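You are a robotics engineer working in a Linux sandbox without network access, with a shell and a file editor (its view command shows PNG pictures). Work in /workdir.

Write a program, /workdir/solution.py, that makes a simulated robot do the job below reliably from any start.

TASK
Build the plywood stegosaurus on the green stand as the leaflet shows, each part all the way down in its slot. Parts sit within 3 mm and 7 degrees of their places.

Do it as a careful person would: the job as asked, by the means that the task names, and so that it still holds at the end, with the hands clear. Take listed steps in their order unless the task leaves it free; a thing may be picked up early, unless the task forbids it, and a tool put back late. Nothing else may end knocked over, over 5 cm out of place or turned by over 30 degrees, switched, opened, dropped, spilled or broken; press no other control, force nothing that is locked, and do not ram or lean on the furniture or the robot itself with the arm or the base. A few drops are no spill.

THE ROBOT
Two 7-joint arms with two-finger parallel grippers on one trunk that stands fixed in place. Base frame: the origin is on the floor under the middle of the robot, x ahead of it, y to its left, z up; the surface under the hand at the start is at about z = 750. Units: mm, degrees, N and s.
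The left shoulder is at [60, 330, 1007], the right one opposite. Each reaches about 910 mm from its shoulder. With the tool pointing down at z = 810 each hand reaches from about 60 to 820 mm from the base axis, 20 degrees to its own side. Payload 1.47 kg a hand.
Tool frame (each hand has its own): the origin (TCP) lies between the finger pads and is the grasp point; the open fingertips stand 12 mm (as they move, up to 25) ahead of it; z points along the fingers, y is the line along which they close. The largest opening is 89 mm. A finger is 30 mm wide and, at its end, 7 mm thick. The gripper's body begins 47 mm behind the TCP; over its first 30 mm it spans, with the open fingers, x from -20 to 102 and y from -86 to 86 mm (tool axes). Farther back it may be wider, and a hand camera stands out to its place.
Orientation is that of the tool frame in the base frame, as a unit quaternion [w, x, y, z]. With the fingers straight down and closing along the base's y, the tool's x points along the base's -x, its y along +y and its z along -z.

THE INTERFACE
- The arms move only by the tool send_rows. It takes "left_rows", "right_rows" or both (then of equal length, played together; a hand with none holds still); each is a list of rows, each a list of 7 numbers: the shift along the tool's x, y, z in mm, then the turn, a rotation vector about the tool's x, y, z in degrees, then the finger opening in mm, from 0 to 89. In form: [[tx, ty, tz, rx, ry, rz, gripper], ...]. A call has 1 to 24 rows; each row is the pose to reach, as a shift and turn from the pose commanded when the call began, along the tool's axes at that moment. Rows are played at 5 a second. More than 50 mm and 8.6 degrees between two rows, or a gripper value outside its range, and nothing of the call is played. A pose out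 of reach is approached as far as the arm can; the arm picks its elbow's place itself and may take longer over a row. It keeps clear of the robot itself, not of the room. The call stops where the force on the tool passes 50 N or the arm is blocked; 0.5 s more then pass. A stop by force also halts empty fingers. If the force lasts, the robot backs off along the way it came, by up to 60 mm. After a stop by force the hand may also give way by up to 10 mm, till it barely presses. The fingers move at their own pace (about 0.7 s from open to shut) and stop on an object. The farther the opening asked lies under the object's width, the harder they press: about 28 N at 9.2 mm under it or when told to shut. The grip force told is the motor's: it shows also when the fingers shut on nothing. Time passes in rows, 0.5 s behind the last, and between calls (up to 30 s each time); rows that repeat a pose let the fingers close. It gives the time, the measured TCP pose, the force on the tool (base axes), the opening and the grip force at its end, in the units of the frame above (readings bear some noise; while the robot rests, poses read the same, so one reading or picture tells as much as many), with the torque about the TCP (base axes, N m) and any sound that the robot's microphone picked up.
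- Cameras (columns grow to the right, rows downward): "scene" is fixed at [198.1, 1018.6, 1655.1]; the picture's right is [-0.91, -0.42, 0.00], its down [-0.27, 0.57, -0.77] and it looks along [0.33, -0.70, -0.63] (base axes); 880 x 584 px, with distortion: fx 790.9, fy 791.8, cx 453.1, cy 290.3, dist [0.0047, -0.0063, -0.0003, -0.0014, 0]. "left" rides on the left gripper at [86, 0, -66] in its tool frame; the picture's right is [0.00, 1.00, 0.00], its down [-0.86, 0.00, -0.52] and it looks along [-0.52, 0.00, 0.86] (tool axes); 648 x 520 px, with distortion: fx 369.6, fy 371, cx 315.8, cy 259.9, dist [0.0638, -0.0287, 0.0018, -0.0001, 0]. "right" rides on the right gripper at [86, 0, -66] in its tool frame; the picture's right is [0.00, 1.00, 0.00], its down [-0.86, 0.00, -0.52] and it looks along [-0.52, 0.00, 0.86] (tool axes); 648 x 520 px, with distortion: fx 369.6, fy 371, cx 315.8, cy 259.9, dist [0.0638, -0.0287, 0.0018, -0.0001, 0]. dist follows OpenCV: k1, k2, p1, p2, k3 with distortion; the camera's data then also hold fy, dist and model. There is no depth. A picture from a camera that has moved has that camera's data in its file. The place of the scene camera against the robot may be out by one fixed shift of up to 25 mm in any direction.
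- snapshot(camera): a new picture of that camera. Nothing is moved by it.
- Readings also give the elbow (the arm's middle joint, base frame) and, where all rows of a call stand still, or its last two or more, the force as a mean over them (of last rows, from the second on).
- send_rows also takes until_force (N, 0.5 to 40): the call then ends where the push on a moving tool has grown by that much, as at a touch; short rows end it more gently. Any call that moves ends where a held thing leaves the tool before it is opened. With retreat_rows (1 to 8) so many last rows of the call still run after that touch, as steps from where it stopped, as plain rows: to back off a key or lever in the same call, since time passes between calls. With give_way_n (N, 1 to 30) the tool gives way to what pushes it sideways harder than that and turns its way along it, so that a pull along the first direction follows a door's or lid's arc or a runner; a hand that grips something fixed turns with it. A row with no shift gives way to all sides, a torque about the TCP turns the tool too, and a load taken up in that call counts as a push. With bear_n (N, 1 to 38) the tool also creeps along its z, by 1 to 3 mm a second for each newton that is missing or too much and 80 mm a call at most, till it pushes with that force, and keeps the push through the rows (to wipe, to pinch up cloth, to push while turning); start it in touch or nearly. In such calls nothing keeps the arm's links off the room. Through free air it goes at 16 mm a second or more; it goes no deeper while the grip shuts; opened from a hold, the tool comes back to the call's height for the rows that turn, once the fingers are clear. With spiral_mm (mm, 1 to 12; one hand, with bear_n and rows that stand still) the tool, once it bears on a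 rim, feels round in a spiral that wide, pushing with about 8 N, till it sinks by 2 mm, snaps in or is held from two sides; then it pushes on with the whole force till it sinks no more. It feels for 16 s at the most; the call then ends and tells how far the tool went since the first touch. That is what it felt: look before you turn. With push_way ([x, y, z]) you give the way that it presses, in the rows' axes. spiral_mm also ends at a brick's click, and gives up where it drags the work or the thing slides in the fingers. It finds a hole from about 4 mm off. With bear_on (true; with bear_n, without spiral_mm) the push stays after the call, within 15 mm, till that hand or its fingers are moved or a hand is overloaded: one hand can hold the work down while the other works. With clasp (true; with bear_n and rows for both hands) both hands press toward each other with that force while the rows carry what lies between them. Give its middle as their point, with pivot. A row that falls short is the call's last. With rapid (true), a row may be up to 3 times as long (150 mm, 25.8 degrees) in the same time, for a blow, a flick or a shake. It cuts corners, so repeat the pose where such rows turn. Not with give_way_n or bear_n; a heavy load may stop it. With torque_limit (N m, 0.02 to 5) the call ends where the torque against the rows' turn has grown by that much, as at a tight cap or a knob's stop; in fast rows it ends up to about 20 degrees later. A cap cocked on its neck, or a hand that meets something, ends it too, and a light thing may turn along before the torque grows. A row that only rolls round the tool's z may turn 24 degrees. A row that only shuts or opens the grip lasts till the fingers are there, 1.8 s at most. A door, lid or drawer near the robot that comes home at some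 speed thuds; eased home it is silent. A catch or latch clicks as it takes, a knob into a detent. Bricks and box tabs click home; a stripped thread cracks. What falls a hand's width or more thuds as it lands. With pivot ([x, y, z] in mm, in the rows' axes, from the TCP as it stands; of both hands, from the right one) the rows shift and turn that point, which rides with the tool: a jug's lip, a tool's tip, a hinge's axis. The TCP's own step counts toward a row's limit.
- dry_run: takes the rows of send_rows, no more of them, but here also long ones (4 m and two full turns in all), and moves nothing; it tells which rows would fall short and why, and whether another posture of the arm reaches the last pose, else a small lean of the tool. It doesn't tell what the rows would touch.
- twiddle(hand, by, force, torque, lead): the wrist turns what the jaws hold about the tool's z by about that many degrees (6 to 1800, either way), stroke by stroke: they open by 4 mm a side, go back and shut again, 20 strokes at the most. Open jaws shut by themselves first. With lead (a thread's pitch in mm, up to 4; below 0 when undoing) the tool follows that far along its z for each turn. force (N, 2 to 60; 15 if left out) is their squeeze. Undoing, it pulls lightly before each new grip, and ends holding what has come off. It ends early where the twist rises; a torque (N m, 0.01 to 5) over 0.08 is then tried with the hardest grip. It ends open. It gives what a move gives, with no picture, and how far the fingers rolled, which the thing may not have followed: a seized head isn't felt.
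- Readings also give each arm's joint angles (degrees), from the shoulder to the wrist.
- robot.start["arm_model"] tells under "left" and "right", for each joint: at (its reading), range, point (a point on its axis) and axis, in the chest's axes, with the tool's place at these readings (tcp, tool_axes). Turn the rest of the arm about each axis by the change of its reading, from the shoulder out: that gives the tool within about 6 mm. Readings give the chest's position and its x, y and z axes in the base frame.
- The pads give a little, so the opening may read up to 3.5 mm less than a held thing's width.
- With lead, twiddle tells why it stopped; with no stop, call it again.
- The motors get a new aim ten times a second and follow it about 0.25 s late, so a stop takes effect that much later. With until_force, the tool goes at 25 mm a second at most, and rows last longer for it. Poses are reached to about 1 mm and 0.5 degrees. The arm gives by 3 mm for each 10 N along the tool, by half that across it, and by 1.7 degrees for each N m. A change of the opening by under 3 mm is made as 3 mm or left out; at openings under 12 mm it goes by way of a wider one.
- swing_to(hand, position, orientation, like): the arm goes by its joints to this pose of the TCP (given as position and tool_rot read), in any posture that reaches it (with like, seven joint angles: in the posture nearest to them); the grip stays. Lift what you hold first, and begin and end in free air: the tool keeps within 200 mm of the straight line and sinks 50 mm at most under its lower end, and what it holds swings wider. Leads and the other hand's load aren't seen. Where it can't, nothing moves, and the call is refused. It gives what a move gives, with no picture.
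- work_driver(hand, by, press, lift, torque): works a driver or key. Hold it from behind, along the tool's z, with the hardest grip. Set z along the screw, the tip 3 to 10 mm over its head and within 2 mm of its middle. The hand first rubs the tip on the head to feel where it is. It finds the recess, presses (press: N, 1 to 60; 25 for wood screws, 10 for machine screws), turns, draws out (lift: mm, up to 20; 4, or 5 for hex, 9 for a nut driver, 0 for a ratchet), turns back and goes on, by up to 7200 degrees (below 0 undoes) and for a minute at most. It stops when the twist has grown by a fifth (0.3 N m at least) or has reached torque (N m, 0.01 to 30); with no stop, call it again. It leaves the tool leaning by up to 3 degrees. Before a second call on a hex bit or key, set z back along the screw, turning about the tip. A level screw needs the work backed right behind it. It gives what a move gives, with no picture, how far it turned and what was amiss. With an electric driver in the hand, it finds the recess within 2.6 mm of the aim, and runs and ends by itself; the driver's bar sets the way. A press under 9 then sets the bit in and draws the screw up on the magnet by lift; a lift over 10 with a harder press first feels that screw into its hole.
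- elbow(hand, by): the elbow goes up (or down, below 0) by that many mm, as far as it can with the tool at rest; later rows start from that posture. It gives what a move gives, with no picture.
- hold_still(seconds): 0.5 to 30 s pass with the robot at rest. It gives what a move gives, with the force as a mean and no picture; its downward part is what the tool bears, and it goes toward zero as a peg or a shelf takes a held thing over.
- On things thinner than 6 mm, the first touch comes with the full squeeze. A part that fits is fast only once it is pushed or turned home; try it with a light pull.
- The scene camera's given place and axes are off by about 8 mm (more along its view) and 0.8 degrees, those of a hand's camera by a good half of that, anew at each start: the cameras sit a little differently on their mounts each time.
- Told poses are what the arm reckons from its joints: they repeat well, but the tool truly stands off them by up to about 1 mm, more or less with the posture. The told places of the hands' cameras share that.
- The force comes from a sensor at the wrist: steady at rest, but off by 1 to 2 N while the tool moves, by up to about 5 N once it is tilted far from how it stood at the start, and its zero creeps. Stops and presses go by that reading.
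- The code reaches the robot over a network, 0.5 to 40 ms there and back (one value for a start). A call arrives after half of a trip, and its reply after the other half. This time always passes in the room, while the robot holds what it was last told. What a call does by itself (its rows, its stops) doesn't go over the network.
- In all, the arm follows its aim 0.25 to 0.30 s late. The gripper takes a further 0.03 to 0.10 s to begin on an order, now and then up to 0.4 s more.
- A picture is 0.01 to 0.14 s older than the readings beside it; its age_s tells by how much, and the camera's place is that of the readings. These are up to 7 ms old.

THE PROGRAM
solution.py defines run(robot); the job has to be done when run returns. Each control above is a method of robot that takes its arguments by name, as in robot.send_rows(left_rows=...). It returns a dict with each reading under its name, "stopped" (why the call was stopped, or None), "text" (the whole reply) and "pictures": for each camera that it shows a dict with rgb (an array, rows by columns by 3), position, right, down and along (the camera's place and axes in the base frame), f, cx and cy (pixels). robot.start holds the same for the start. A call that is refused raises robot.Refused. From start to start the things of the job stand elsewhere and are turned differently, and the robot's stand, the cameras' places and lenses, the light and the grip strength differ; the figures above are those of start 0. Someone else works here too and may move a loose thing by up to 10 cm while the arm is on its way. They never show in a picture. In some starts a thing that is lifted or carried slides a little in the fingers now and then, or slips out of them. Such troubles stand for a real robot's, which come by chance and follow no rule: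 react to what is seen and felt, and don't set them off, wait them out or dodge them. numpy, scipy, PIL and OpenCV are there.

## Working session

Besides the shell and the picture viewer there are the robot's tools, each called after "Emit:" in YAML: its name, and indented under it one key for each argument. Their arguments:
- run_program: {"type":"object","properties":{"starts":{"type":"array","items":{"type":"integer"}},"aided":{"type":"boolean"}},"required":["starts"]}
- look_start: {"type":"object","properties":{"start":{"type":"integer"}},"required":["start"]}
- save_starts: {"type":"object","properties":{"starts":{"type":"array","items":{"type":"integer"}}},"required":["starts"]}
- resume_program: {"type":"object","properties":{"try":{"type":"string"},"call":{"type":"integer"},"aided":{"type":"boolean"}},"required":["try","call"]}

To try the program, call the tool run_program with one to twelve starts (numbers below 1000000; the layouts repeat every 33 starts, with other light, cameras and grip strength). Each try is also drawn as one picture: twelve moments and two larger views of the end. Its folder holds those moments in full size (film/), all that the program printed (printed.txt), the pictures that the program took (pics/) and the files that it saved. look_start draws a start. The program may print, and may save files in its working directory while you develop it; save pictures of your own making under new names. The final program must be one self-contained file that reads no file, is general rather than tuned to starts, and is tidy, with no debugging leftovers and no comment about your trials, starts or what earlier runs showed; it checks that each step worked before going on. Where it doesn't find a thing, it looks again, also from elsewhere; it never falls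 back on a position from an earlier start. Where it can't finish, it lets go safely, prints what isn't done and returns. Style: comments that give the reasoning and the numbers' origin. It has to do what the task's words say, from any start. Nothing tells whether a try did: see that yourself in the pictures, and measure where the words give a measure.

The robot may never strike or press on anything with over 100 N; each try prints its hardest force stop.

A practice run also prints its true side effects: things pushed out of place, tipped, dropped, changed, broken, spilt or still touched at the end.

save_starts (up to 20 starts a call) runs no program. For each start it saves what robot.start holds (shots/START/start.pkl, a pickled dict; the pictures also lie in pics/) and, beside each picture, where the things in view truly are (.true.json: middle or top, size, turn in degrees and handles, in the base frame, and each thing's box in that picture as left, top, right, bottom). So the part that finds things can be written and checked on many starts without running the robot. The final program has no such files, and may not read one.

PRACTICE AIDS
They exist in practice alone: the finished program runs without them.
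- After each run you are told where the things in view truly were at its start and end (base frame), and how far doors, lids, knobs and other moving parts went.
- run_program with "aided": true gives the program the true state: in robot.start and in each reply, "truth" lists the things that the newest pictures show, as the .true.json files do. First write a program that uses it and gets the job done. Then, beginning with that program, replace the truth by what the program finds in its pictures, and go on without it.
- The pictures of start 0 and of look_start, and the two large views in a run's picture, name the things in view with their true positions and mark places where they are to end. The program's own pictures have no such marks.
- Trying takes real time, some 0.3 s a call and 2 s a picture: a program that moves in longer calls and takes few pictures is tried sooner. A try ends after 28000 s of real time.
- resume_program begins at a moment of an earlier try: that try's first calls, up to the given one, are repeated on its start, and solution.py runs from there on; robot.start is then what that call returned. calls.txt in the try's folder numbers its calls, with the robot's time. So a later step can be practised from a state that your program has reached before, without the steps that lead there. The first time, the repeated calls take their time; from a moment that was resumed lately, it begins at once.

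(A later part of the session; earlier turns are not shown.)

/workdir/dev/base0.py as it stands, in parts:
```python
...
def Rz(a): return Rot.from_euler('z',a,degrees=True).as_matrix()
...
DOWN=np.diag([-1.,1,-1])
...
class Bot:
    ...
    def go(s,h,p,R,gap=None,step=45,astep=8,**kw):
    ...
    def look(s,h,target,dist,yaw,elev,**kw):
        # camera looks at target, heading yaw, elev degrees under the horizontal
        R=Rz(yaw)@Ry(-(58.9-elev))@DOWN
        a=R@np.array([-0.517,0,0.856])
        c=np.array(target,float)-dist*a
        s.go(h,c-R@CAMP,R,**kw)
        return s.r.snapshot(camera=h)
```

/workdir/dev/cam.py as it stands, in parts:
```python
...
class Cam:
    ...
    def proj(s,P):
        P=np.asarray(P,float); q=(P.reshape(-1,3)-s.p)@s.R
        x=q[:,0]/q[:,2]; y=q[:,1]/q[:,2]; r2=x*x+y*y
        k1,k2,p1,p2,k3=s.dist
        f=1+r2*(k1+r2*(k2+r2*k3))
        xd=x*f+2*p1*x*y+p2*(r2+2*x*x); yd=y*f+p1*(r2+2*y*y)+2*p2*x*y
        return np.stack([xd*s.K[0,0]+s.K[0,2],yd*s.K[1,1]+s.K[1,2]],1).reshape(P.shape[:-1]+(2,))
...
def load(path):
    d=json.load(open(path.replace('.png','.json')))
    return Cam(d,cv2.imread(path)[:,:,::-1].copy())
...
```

View /workdir/pics/a.png

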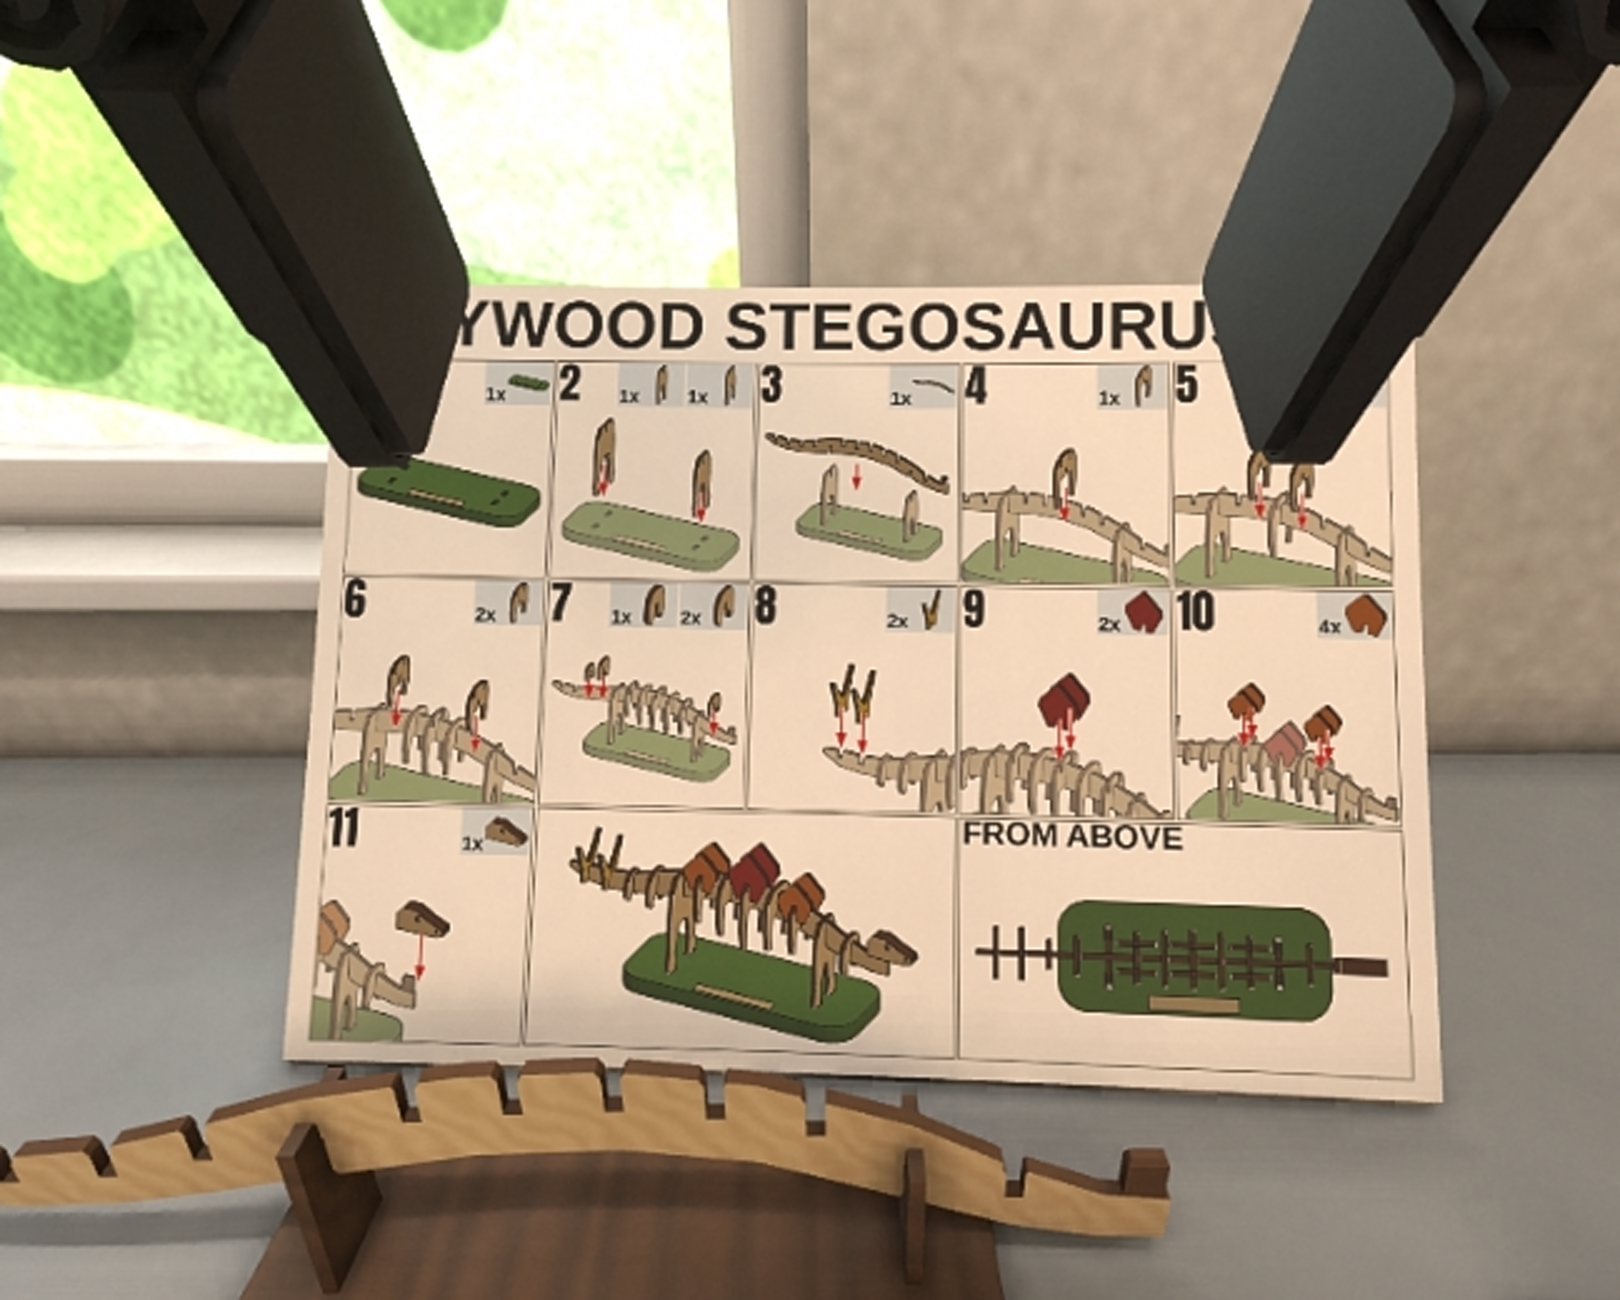

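View /workdir/pics/b.png

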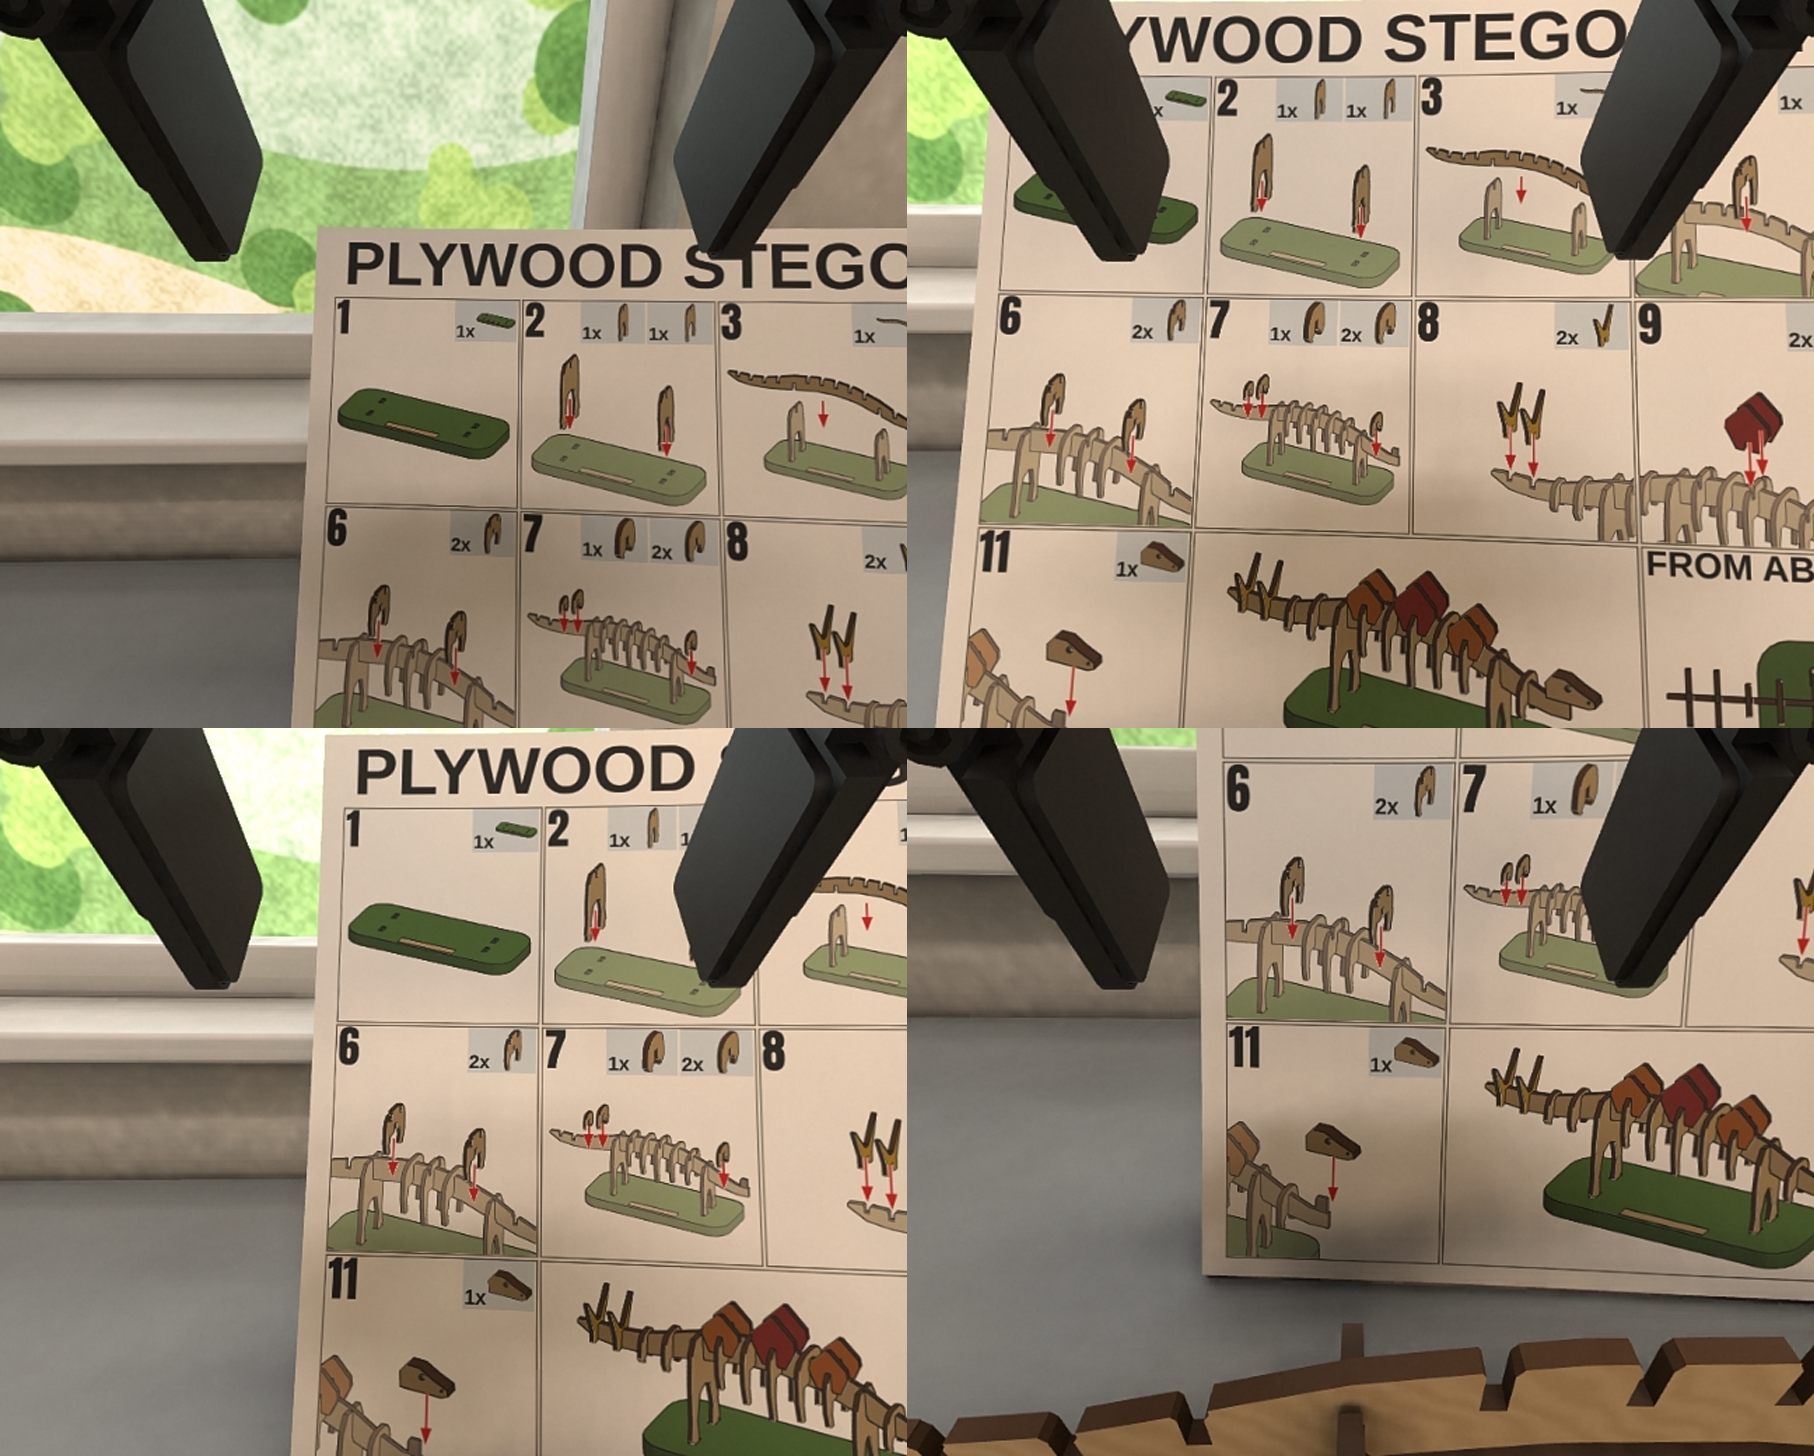

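```bash
cd /workdir/dev; python3 -c "
from cam import *
tiles=[]
for s in range(33):
    c=load(f'../shots/{s}/pics/000_right.png')
    T=[t for k in ['scene','left','right'] for t in json.load(open(f'../shots/{s}/pics/000_{k}.true.json'))['things'] if 'plate' in t['name']]
    m=np.mean([t['centre'] for t in T],0); m[0]-=25
    u,v=c.proj(m)
    M=np.array([[1,0,150-u],[0,1,130-v]],float)
    im=cv2.warpAffine(c.rgb[:,:,::-1].copy(),M,(300,260))
    im=np.clip(im*(130/np.median(im[im>0])),0,255).astype(np.uint8)
    cv2.putText(im,str(s),(3,20),0,0.7,(0,255,255),2)
    tiles.append(im)
tiles+= [tiles[0]*0]*3
cv2.imwrite('../pics/a.png',np.vstack([np.hstack(tiles[i*6:i*6+6]) for i in range(6)]))
"
```

```text
(no output)
```

View /workdir/pics/a.png

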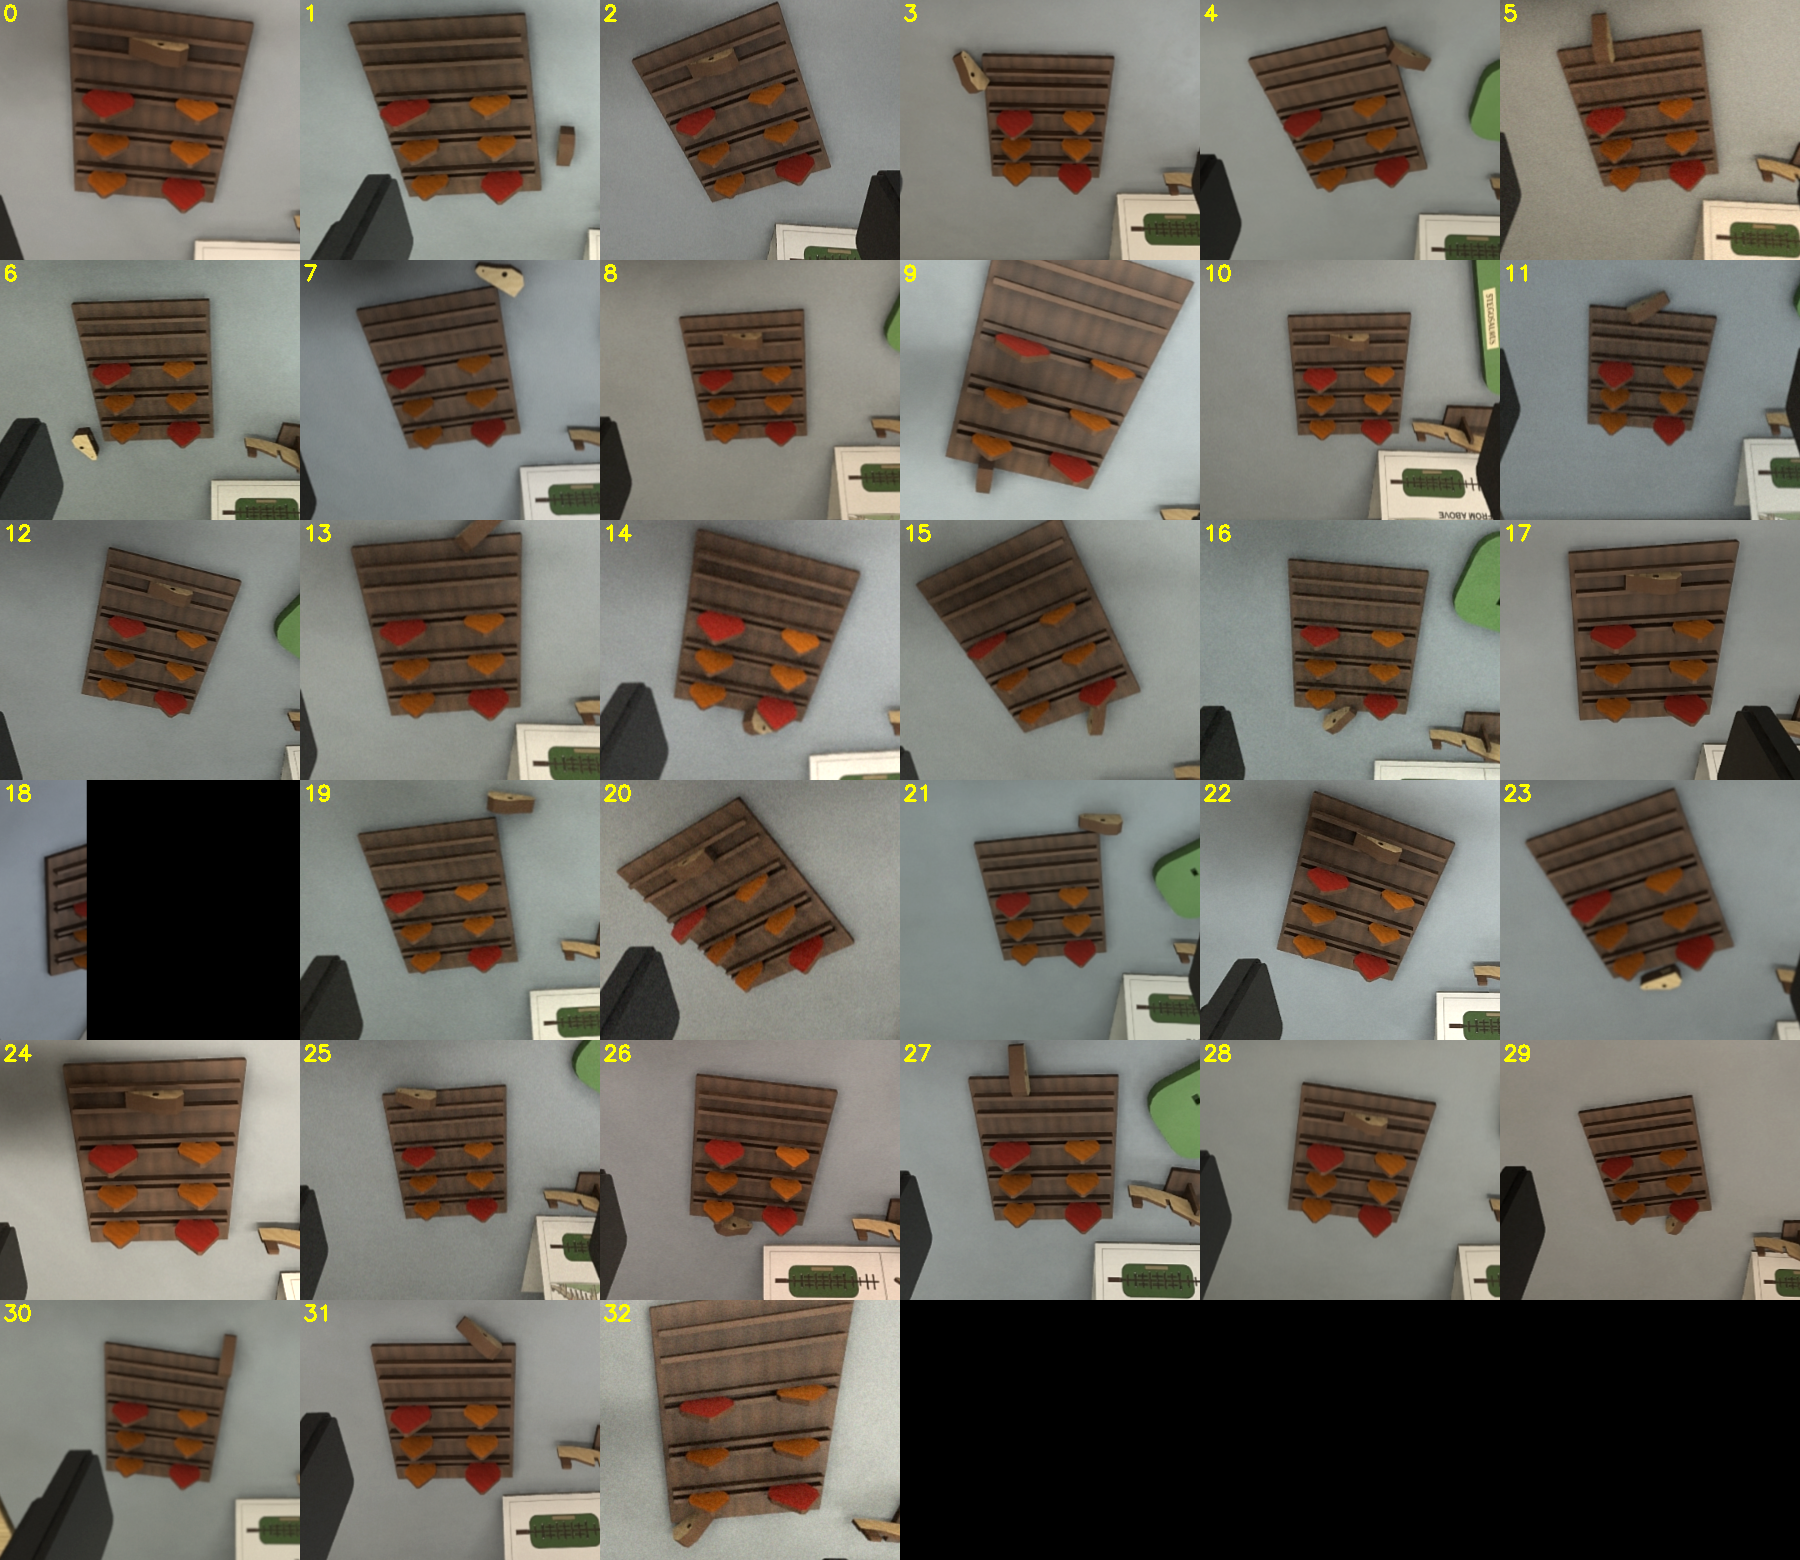

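```bash
cd /workdir; cat dev/base0.py > solution.py; cat >> solution.py <<'EOF'
def run(robot):
    b=Bot(robot)
    b.go('left',[400,400,1050],DOWN)
    # leaflet, right half
    for z,x in ((930,890),(830,850)):
        for y in (-150,-50):
            b.look('right',[x,y,z],175,0,28)
    b.go('right',[600,-100,1000],DOWN)
    # spine
    for y in (-120,-30,60):
        b.look('right',[730,y,815],150,0,22)
    b.go('right',[560,-100,950],DOWN)
    b.look('right',[730,0,815],200,0,59)
    b.look('right',[730,-100,815],150,0,80)
    b.go('right',[560,-250,950],DOWN)
    # plates and head
    b.look('right',[535,-257,775],140,-8,30)
    b.look('right',[583,-264,780],140,-8,45)
    b.look('right',[610,-268,770],230,-8,80)
    b.look('right',[535,-257,775],140,-8,85)
    b.look('right',[590,-265,775],200,-98,45)
    b.go('right',[450,-350,1000],DOWN)
    # stand
    b.look('left',[561,109,770],260,0,80)
    b.look('left',[510,175,770],150,36,80)
    b.look('left',[610,45,770],150,36,80)
    b.look('left',[561,109,770],220,36,35)
    b.go('left',[560,150,950],DOWN)
    for y in (130,230):
        b.look('left',[730,y,815],150,0,22)
    b.go('left',[560,200,950],DOWN)
    b.look('left',[672,423,780],300,0,70)
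    b.look('left',[672,423,780],260,45,50)
    for x in (580,672,762):
        b.look('left',[x,365,790],150,87,35)
    for x in (762,672,580):
        b.look('left',[x,405,800],185,87,55)
    b.go('left',[600,420,1020],Rz(180)@DOWN)
    b.go('left',[600,520,1020],Rz(267)@DOWN)
    for x in (585,678,769):
        b.look('left',[x,483,795+(x>700)*20],160,267,35)
    for x in (769,678,585):
        b.look('left',[x,443,800],190+(x>700)*15,267,55)
EOF
```

```text
(no output)
```

Emit:
run_program:
  starts: [0]

```text
start 0: the program ran to its end; ended at 82 s after 77 calls; force stops 0; side effects: none; picture: runs/005_start0/film.png
truly, at the start (base frame, mm): model stand middle [561.0, 109.0, 760.0], turned -54.0 degrees; hind leg frame middle [769.0, 478.0, 815.0], turned -3.0 degrees; foreleg frame middle [765.0, 398.0, 808.0], turned -3.0 degrees; short rib middle [579.0, 368.0, 787.0], turned -3.0 degrees; small back plate middle [588.0, -224.0, 779.0], turned -98.0 degrees; small back plate middle [627.0, -310.0, 779.0], turned -98.0 degrees; plain rib middle [678.0, 483.0, 790.0], turned -3.0 degrees; long rib middle [767.0, 438.0, 796.0], turned -3.0 degrees; large back plate middle [577.0, -304.0, 784.0], turned -98.0 degrees; large back plate middle [687.0, -238.0, 784.0], turned -98.0 degrees; plain rib middle [762.0, 358.0, 790.0], turned -3.0 degrees; short rib middle [675.0, 443.0, 787.0], turned -3.0 degrees; small back plate middle [638.0, -231.0, 779.0], turned -98.0 degrees; small back plate middle [676.0, -317.0, 779.0], turned -98.0 degrees; wide bone ring middle [581.0, 408.0, 777.0], turned -3.0 degrees; wide bone ring middle [671.0, 363.0, 777.0], turned -3.0 degrees
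truly, at the end (base frame, mm): model stand middle [561.0, 109.0, 760.0], turned -54.0 degrees; hind leg frame middle [769.0, 473.0, 815.0], turned -4.0 degrees; foreleg frame middle [764.0, 396.0, 808.0], turned -4.0 degrees; short rib middle [578.0, 368.0, 787.0], turned -4.0 degrees; small back plate middle [589.0, -220.0, 779.0], turned -98.0 degrees; small back plate middle [627.0, -310.0, 779.0], turned -98.0 degrees; plain rib middle [678.0, 482.0, 790.0], turned -4.0 degrees; long rib middle [767.0, 436.0, 796.0], turned -4.0 degrees; large back plate middle [581.0, -275.0, 780.0], turned -98.0 degrees; large back plate middle [687.0, -238.0, 784.0], turned -98.0 degrees; plain rib middle [762.0, 356.0, 790.0], turned -4.0 degrees; short rib middle [675.0, 442.0, 787.0], turned -4.0 degrees; small back plate middle [638.0, -231.0, 779.0], turned -98.0 degrees; small back plate middle [676.0, -317.0, 779.0], turned -98.0 degrees; wide bone ring middle [581.0, 408.0, 777.0], turned -4.0 degrees; wide bone ring middle [670.0, 362.0, 777.0], turned -4.0 degrees
-0.11] None [41.9, 41.3, -35.3, 68.5, 26.1, 97.8, -171.8] []
left t 40.0 err [-0.2 -0.1  0.2] [-0.32 -0.1   0.34] None [46.1, 33.1, -42.9, 104.7, 37.8, 72.3, -157.7] []
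left t 41.6 err [-0.4 -0.3 -0.9] [ 0.36  0.08 -0.3 ] None [36.1, 57.2, -33.0, 59.9, 42.7, 86.5, -140.9] []
left t 43.4 err [0.  1.6 0.3] [-0.38 -0.03  0.13] None [105.5, 32.2, -71.4, 123.7, 12.2, 38.7, -113.8] []
left t 45.2 err [-1.1 -2.5 -0.2] [ 0.34 -0.11 -0.23] None [68.7, 20.3, -55.2, 103.7, 17.9, 65.5, -172.6] []
left t 46.9 err [ 0.7  1.4 -0.3] [0.14 0.54 0.29] None [48.4, 33.2, -31.4, 110.4, 8.4, 7.1, -161.4] []
left t 48.9 err [ 0.3 -2.7 -0.3] [-0.25 -0.44 -0.33] None [23.6, 26.0, -15.6, 118.0, -8.9, 0.0, -159.5] []
left t 51.3 err [0.5 0.9 0.1] [-0.11 -0.11  0.23] None [15.9, 9.7, -1.6, 108.0, 0.3, 62.2, -165.6] []
left t 53.1 err [ 0.7 -0.4  1.5] [-0.25  0.04 -0.21] None [-33.4, 41.6, 43.6, 63.1, -26.2, 95.9, -175.5] []
left t 55.1 err [-0.6  0.7 -1.2] [0.6  0.08 0.35] None [-37.7, 19.2, 39.8, 105.9, -23.5, 55.0, -122.0] []
left t 57.0 err [ 0.4 -0.1 -0.1] [ 0.1  -0.02 -0.07] None [-19.2, 21.9, 28.5, 112.7, -41.5, 57.9, -59.4] []
left t 58.2 err [-0.2 -0.3 -0.4] [-0.13  0.1  -0.21] None [-13.0, 38.1, 25.4, 87.9, -43.4, 66.5, -63.9] []
left t 60.1 err [-0.5  1.1  1.6] [ 0.02 -0.06 -0.24] None [-3.6, 59.5, 21.6, 49.9, -43.3, 79.0, -73.9] []
left t 62.3 err [-0.6 -1.5 -2.3] [-0.25  0.02  0.16] None [-14.9, 59.9, 29.9, 42.6, -29.6, 82.2, -87.2] []
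left t 64.2 err [ 0.8 -0.1 -0.1] [-0.01 -0.07  0.16] None [-32.2, 37.1, 37.7, 85.6, -28.2, 65.9, -81.3] []
left t 66.1 err [-0.7  1.   1.7] [-0.01 -0.23  0.15] None [-44.3, 18.4, 42.5, 111.9, -19.8, 55.4, -84.7] []
left t 69.1 err [ 1.  -1.5 -0.4] [ 0.11  0.23 -0.23] None [-34.2, 15.7, 29.3, 90.6, -8.0, 75.9, -4.1] []
left t 71.9 err [0.3 0.7 0.7] [-0.08  0.08  0.08] None [-33.1, 20.0, 17.0, 83.1, -5.8, 77.9, 71.3] []
left t 73.4 err [-0.   0.3 -0.2] [0.14 0.12 0.07] None [-43.1, 33.1, 20.6, 92.2, 10.6, 68.2, 57.6] []
left t 75.4 err [-0.9  0.1  0.7] [-0.11 -0.3  -0.  ] None [-34.1, 51.9, 18.8, 60.5, 7.4, 79.0, 64.0] []
left t 77.2 err [-54.9   0.6 -12.5] [-0.11 -0.3  -0.  ] None [-26.8, 71.3, 17.8, 23.5, 5.4, 95.4, 67.5] []
left t 78.2 err [-45.1  28.9 -31.2] [-15.22   0.71   0.04] None [-24.3, 68.8, 16.3, 25.9, 2.9, 92.9, 69.6] []
left t 80.3 err [ 0.2  1.1 -2.1] [-0.15  0.06 -0.16] None [-24.3, 37.7, 15.4, 77.2, -5.9, 67.2, 77.3] []
left t 82.2 err [ 0.9 -1.2  2. ] [-0.08 -0.18  0.17] None [-29.4, 19.1, 15.8, 104.9, -1.4, 57.8, 73.5] []
```

```bash
cd /workdir; cat > dev/mont.py <<'EOF'
import sys,cv2,numpy as np,glob
def mont(files,cols=3,scale=1.0,flip=True,out='/workdir/pics/a.png'):
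    ims=[]
    for f in files:
        im=cv2.imread(f)
        if flip and 'scene' not in f: im=im[::-1,::-1].copy()
        if im.shape[1]!=648: im=cv2.resize(im,(648,520))
        im=cv2.resize(im,None,fx=scale,fy=scale,interpolation=cv2.INTER_CUBIC if scale>1 else cv2.INTER_AREA)
        cv2.putText(im,f.split('/')[-1][:-4],(5,im.shape[0]-8),0,0.6,(0,255,255),2)
        ims.append(im)
    while len(ims)%cols: ims.append(ims[0]*0)
    cv2.imwrite(out,np.vstack([np.hstack(ims[i:i+cols]) for i in range(0,len(ims),cols)]))
if __name__=='__main__':
    run=sys.argv[1]; cols=int(sys.argv[2]); sc=float(sys.argv[3]); out=sys.argv[4]
    fs=[]
    for n in sys.argv[5:]: fs+=sorted(glob.glob(f'/workdir/runs/{run}*/pics/{int(n):03d}_*.png'))
    mont(fs,cols,sc,out='/workdir/pics/'+out+'.png')
EOF
ls runs/005_start0/pics/*.png | xargs -n1 basename | tr '\n' ' '; head -22 runs/005_start0/printed.txt | cut -c1-150
```

```text
000_left.png 000_right.png 000_scene.png 004_right.png 006_right.png 008_right.png 010_right.png 014_right.png 016_right.png 019_right.png 022_right.png 024_right.png 028_right.png 030_right.png 032_right.png 035_right.png 037_right.png 041_left.png 043_left.png 046_left.png 048_left.png 052_left.png 054_left.png 058_left.png 060_left.png 062_left.png 065_left.png 067_left.png 069_left.png 072_left.png 074_left.png 079_left.png 081_left.png 084_left.png 086_left.png 088_left.png 090_left.png left t 2.6 err [ 0.8 -0.7  0.5] [ 0.   -0.11  0.  ] None [49.7, -40.4, -44.3, 126.2, -27.0, 85.6, -164.7] []
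right t 5.9 err [-0.8  0.4 -0.4] [ 0.17 -0.06 -0.19] None [175.7, -61.5, -125.4, 42.3, -61.8, 63.8, -147.1] []
right t 7.1 err [ -1.4 -83.9  -0.6] [-0.03 -0.06  0.11] None [175.2, -73.8, -89.8, 38.0, -97.4, 77.0, -145.8] []
right t 9.1 err [0.3 0.5 0.6] [-0.06 -0.06  0.22] None [155.3, -79.0, -91.9, 71.0, -102.2, 70.8, -130.3] []
right t 10.3 err [ 2.6 -3.  -0. ] [ 0.01  0.05 -0.47] None [172.9, -79.3, -94.4, 55.2, -102.5, 72.5, -128.4] []
right t 12.1 err [-1.6  1.4 -1.1] [ 0.11 -0.34  0.11] None [155.1, -69.1, -76.4, 77.9, -71.8, 106.6, -122.0] []
right t 13.8 err [-0.5  0.6  0.2] [-0.29  0.43  0.14] None [141.4, -78.8, -91.2, 103.8, -113.8, 72.3, -108.8] []
right t 15.6 err [ 0.1 -1.3 -0.2] [ 0.07 -0.08  0.15] None [155.9, -79.3, -92.3, 94.2, -115.1, 75.3, -104.9] []
right t 17.5 err [-0.1  1.8  0.8] [ 0.07 -0.08  0.15] None [173.1, -80.5, -93.5, 78.6, -115.6, 77.5, -104.3] []
right t 19.3 err [-0.3 -0.7 -0.6] [ 0.23 -0.34 -0.34] None [147.9, -77.1, -73.4, 94.1, -75.6, 104.9, -113.8] []
right t 20.8 err [-52.3 -33.3   9.1] [-0.23  0.24 -0.11] None [175.6, -71.5, -91.7, 53.4, -73.9, 100.0, -129.8] []
right t 21.6 err [-99.3  65.8  58.1] [ -0.25 -20.76  -0.07] None [175.4, -71.6, -91.7, 53.5, -74.0, 99.9, -129.9] []
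right t 23.6 err [-0.2 -0.7 -0.8] [0.23 0.   0.  ] None [123.3, -72.0, -74.6, 104.7, -68.2, 99.4, -127.7] []
right t 25.0 err [0.5 0.8 0.4] [ 0.23  0.09 -0.23] None [103.8, -78.2, -86.5, 143.5, -108.7, 76.2, -99.3] []
right t 26.0 err [ 0.1  0.2 -0.3] [-0.1   0.1   0.37] None [116.1, -78.9, -86.3, 120.4, -91.2, 81.8, -114.6] []
right t 27.6 err [-0.3 -0.9  0.7] [-0.1  -0.07 -0.03] None [148.2, -73.9, -89.5, 61.4, -61.8, 114.1, -137.3] []
right t 28.8 err [-0.4  0.3 -0.7] [ 0.02 -0.15 -0.01] None [138.2, -82.6, -90.3, 80.8, -62.8, 108.1, -129.6] []
right t 32.1 err [ 0.5  0.7 -0.1] [ 0.22 -0.02 -0.09] None [140.7, -61.8, -96.3, 95.4, -68.9, 93.9, -29.1] []
right t 35.3 err [ 0.5 -0.3  1.3] [ 0.   -0.11  0.23] None [99.2, -77.8, -57.3, 121.6, -61.1, 109.8, -130.6] []
left t 38.4 err [-0.8  1.1  0.2] [-0.02 -0.01 -0.11] None [41.9, 41.3, -35.3, 68.5, 26.1, 97.8, -171.8] []
left t 40.0 err [-0.2 -0.1  0.2] [-0.32 -0.1   0.34] None [46.1, 33.1, -42.9, 104.7, 37.8, 72.3, -157.7] []
left t 41.6 err [-0.4 -0.3 -0.9] [ 0.36  0.08 -0.3 ] None [36.1, 57.2, -33.0, 59.9, 42.7, 86.5, -140.9] []
```

```bash
cd /workdir; python3 dev/mont.py 005 2 1.4 a 4 8 10 14; python3 dev/mont.py 005 3 1.0 b 16 19 22 28 30 32 35 37 41;  python3 dev/mont.py 005 3 1.0 c 43 46 48 52 54 58 60 62 65; python3 dev/mont.py 005 3 1.0 d 67 69 72 74 79 81 84 88 90
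```

```text
(no output)
```

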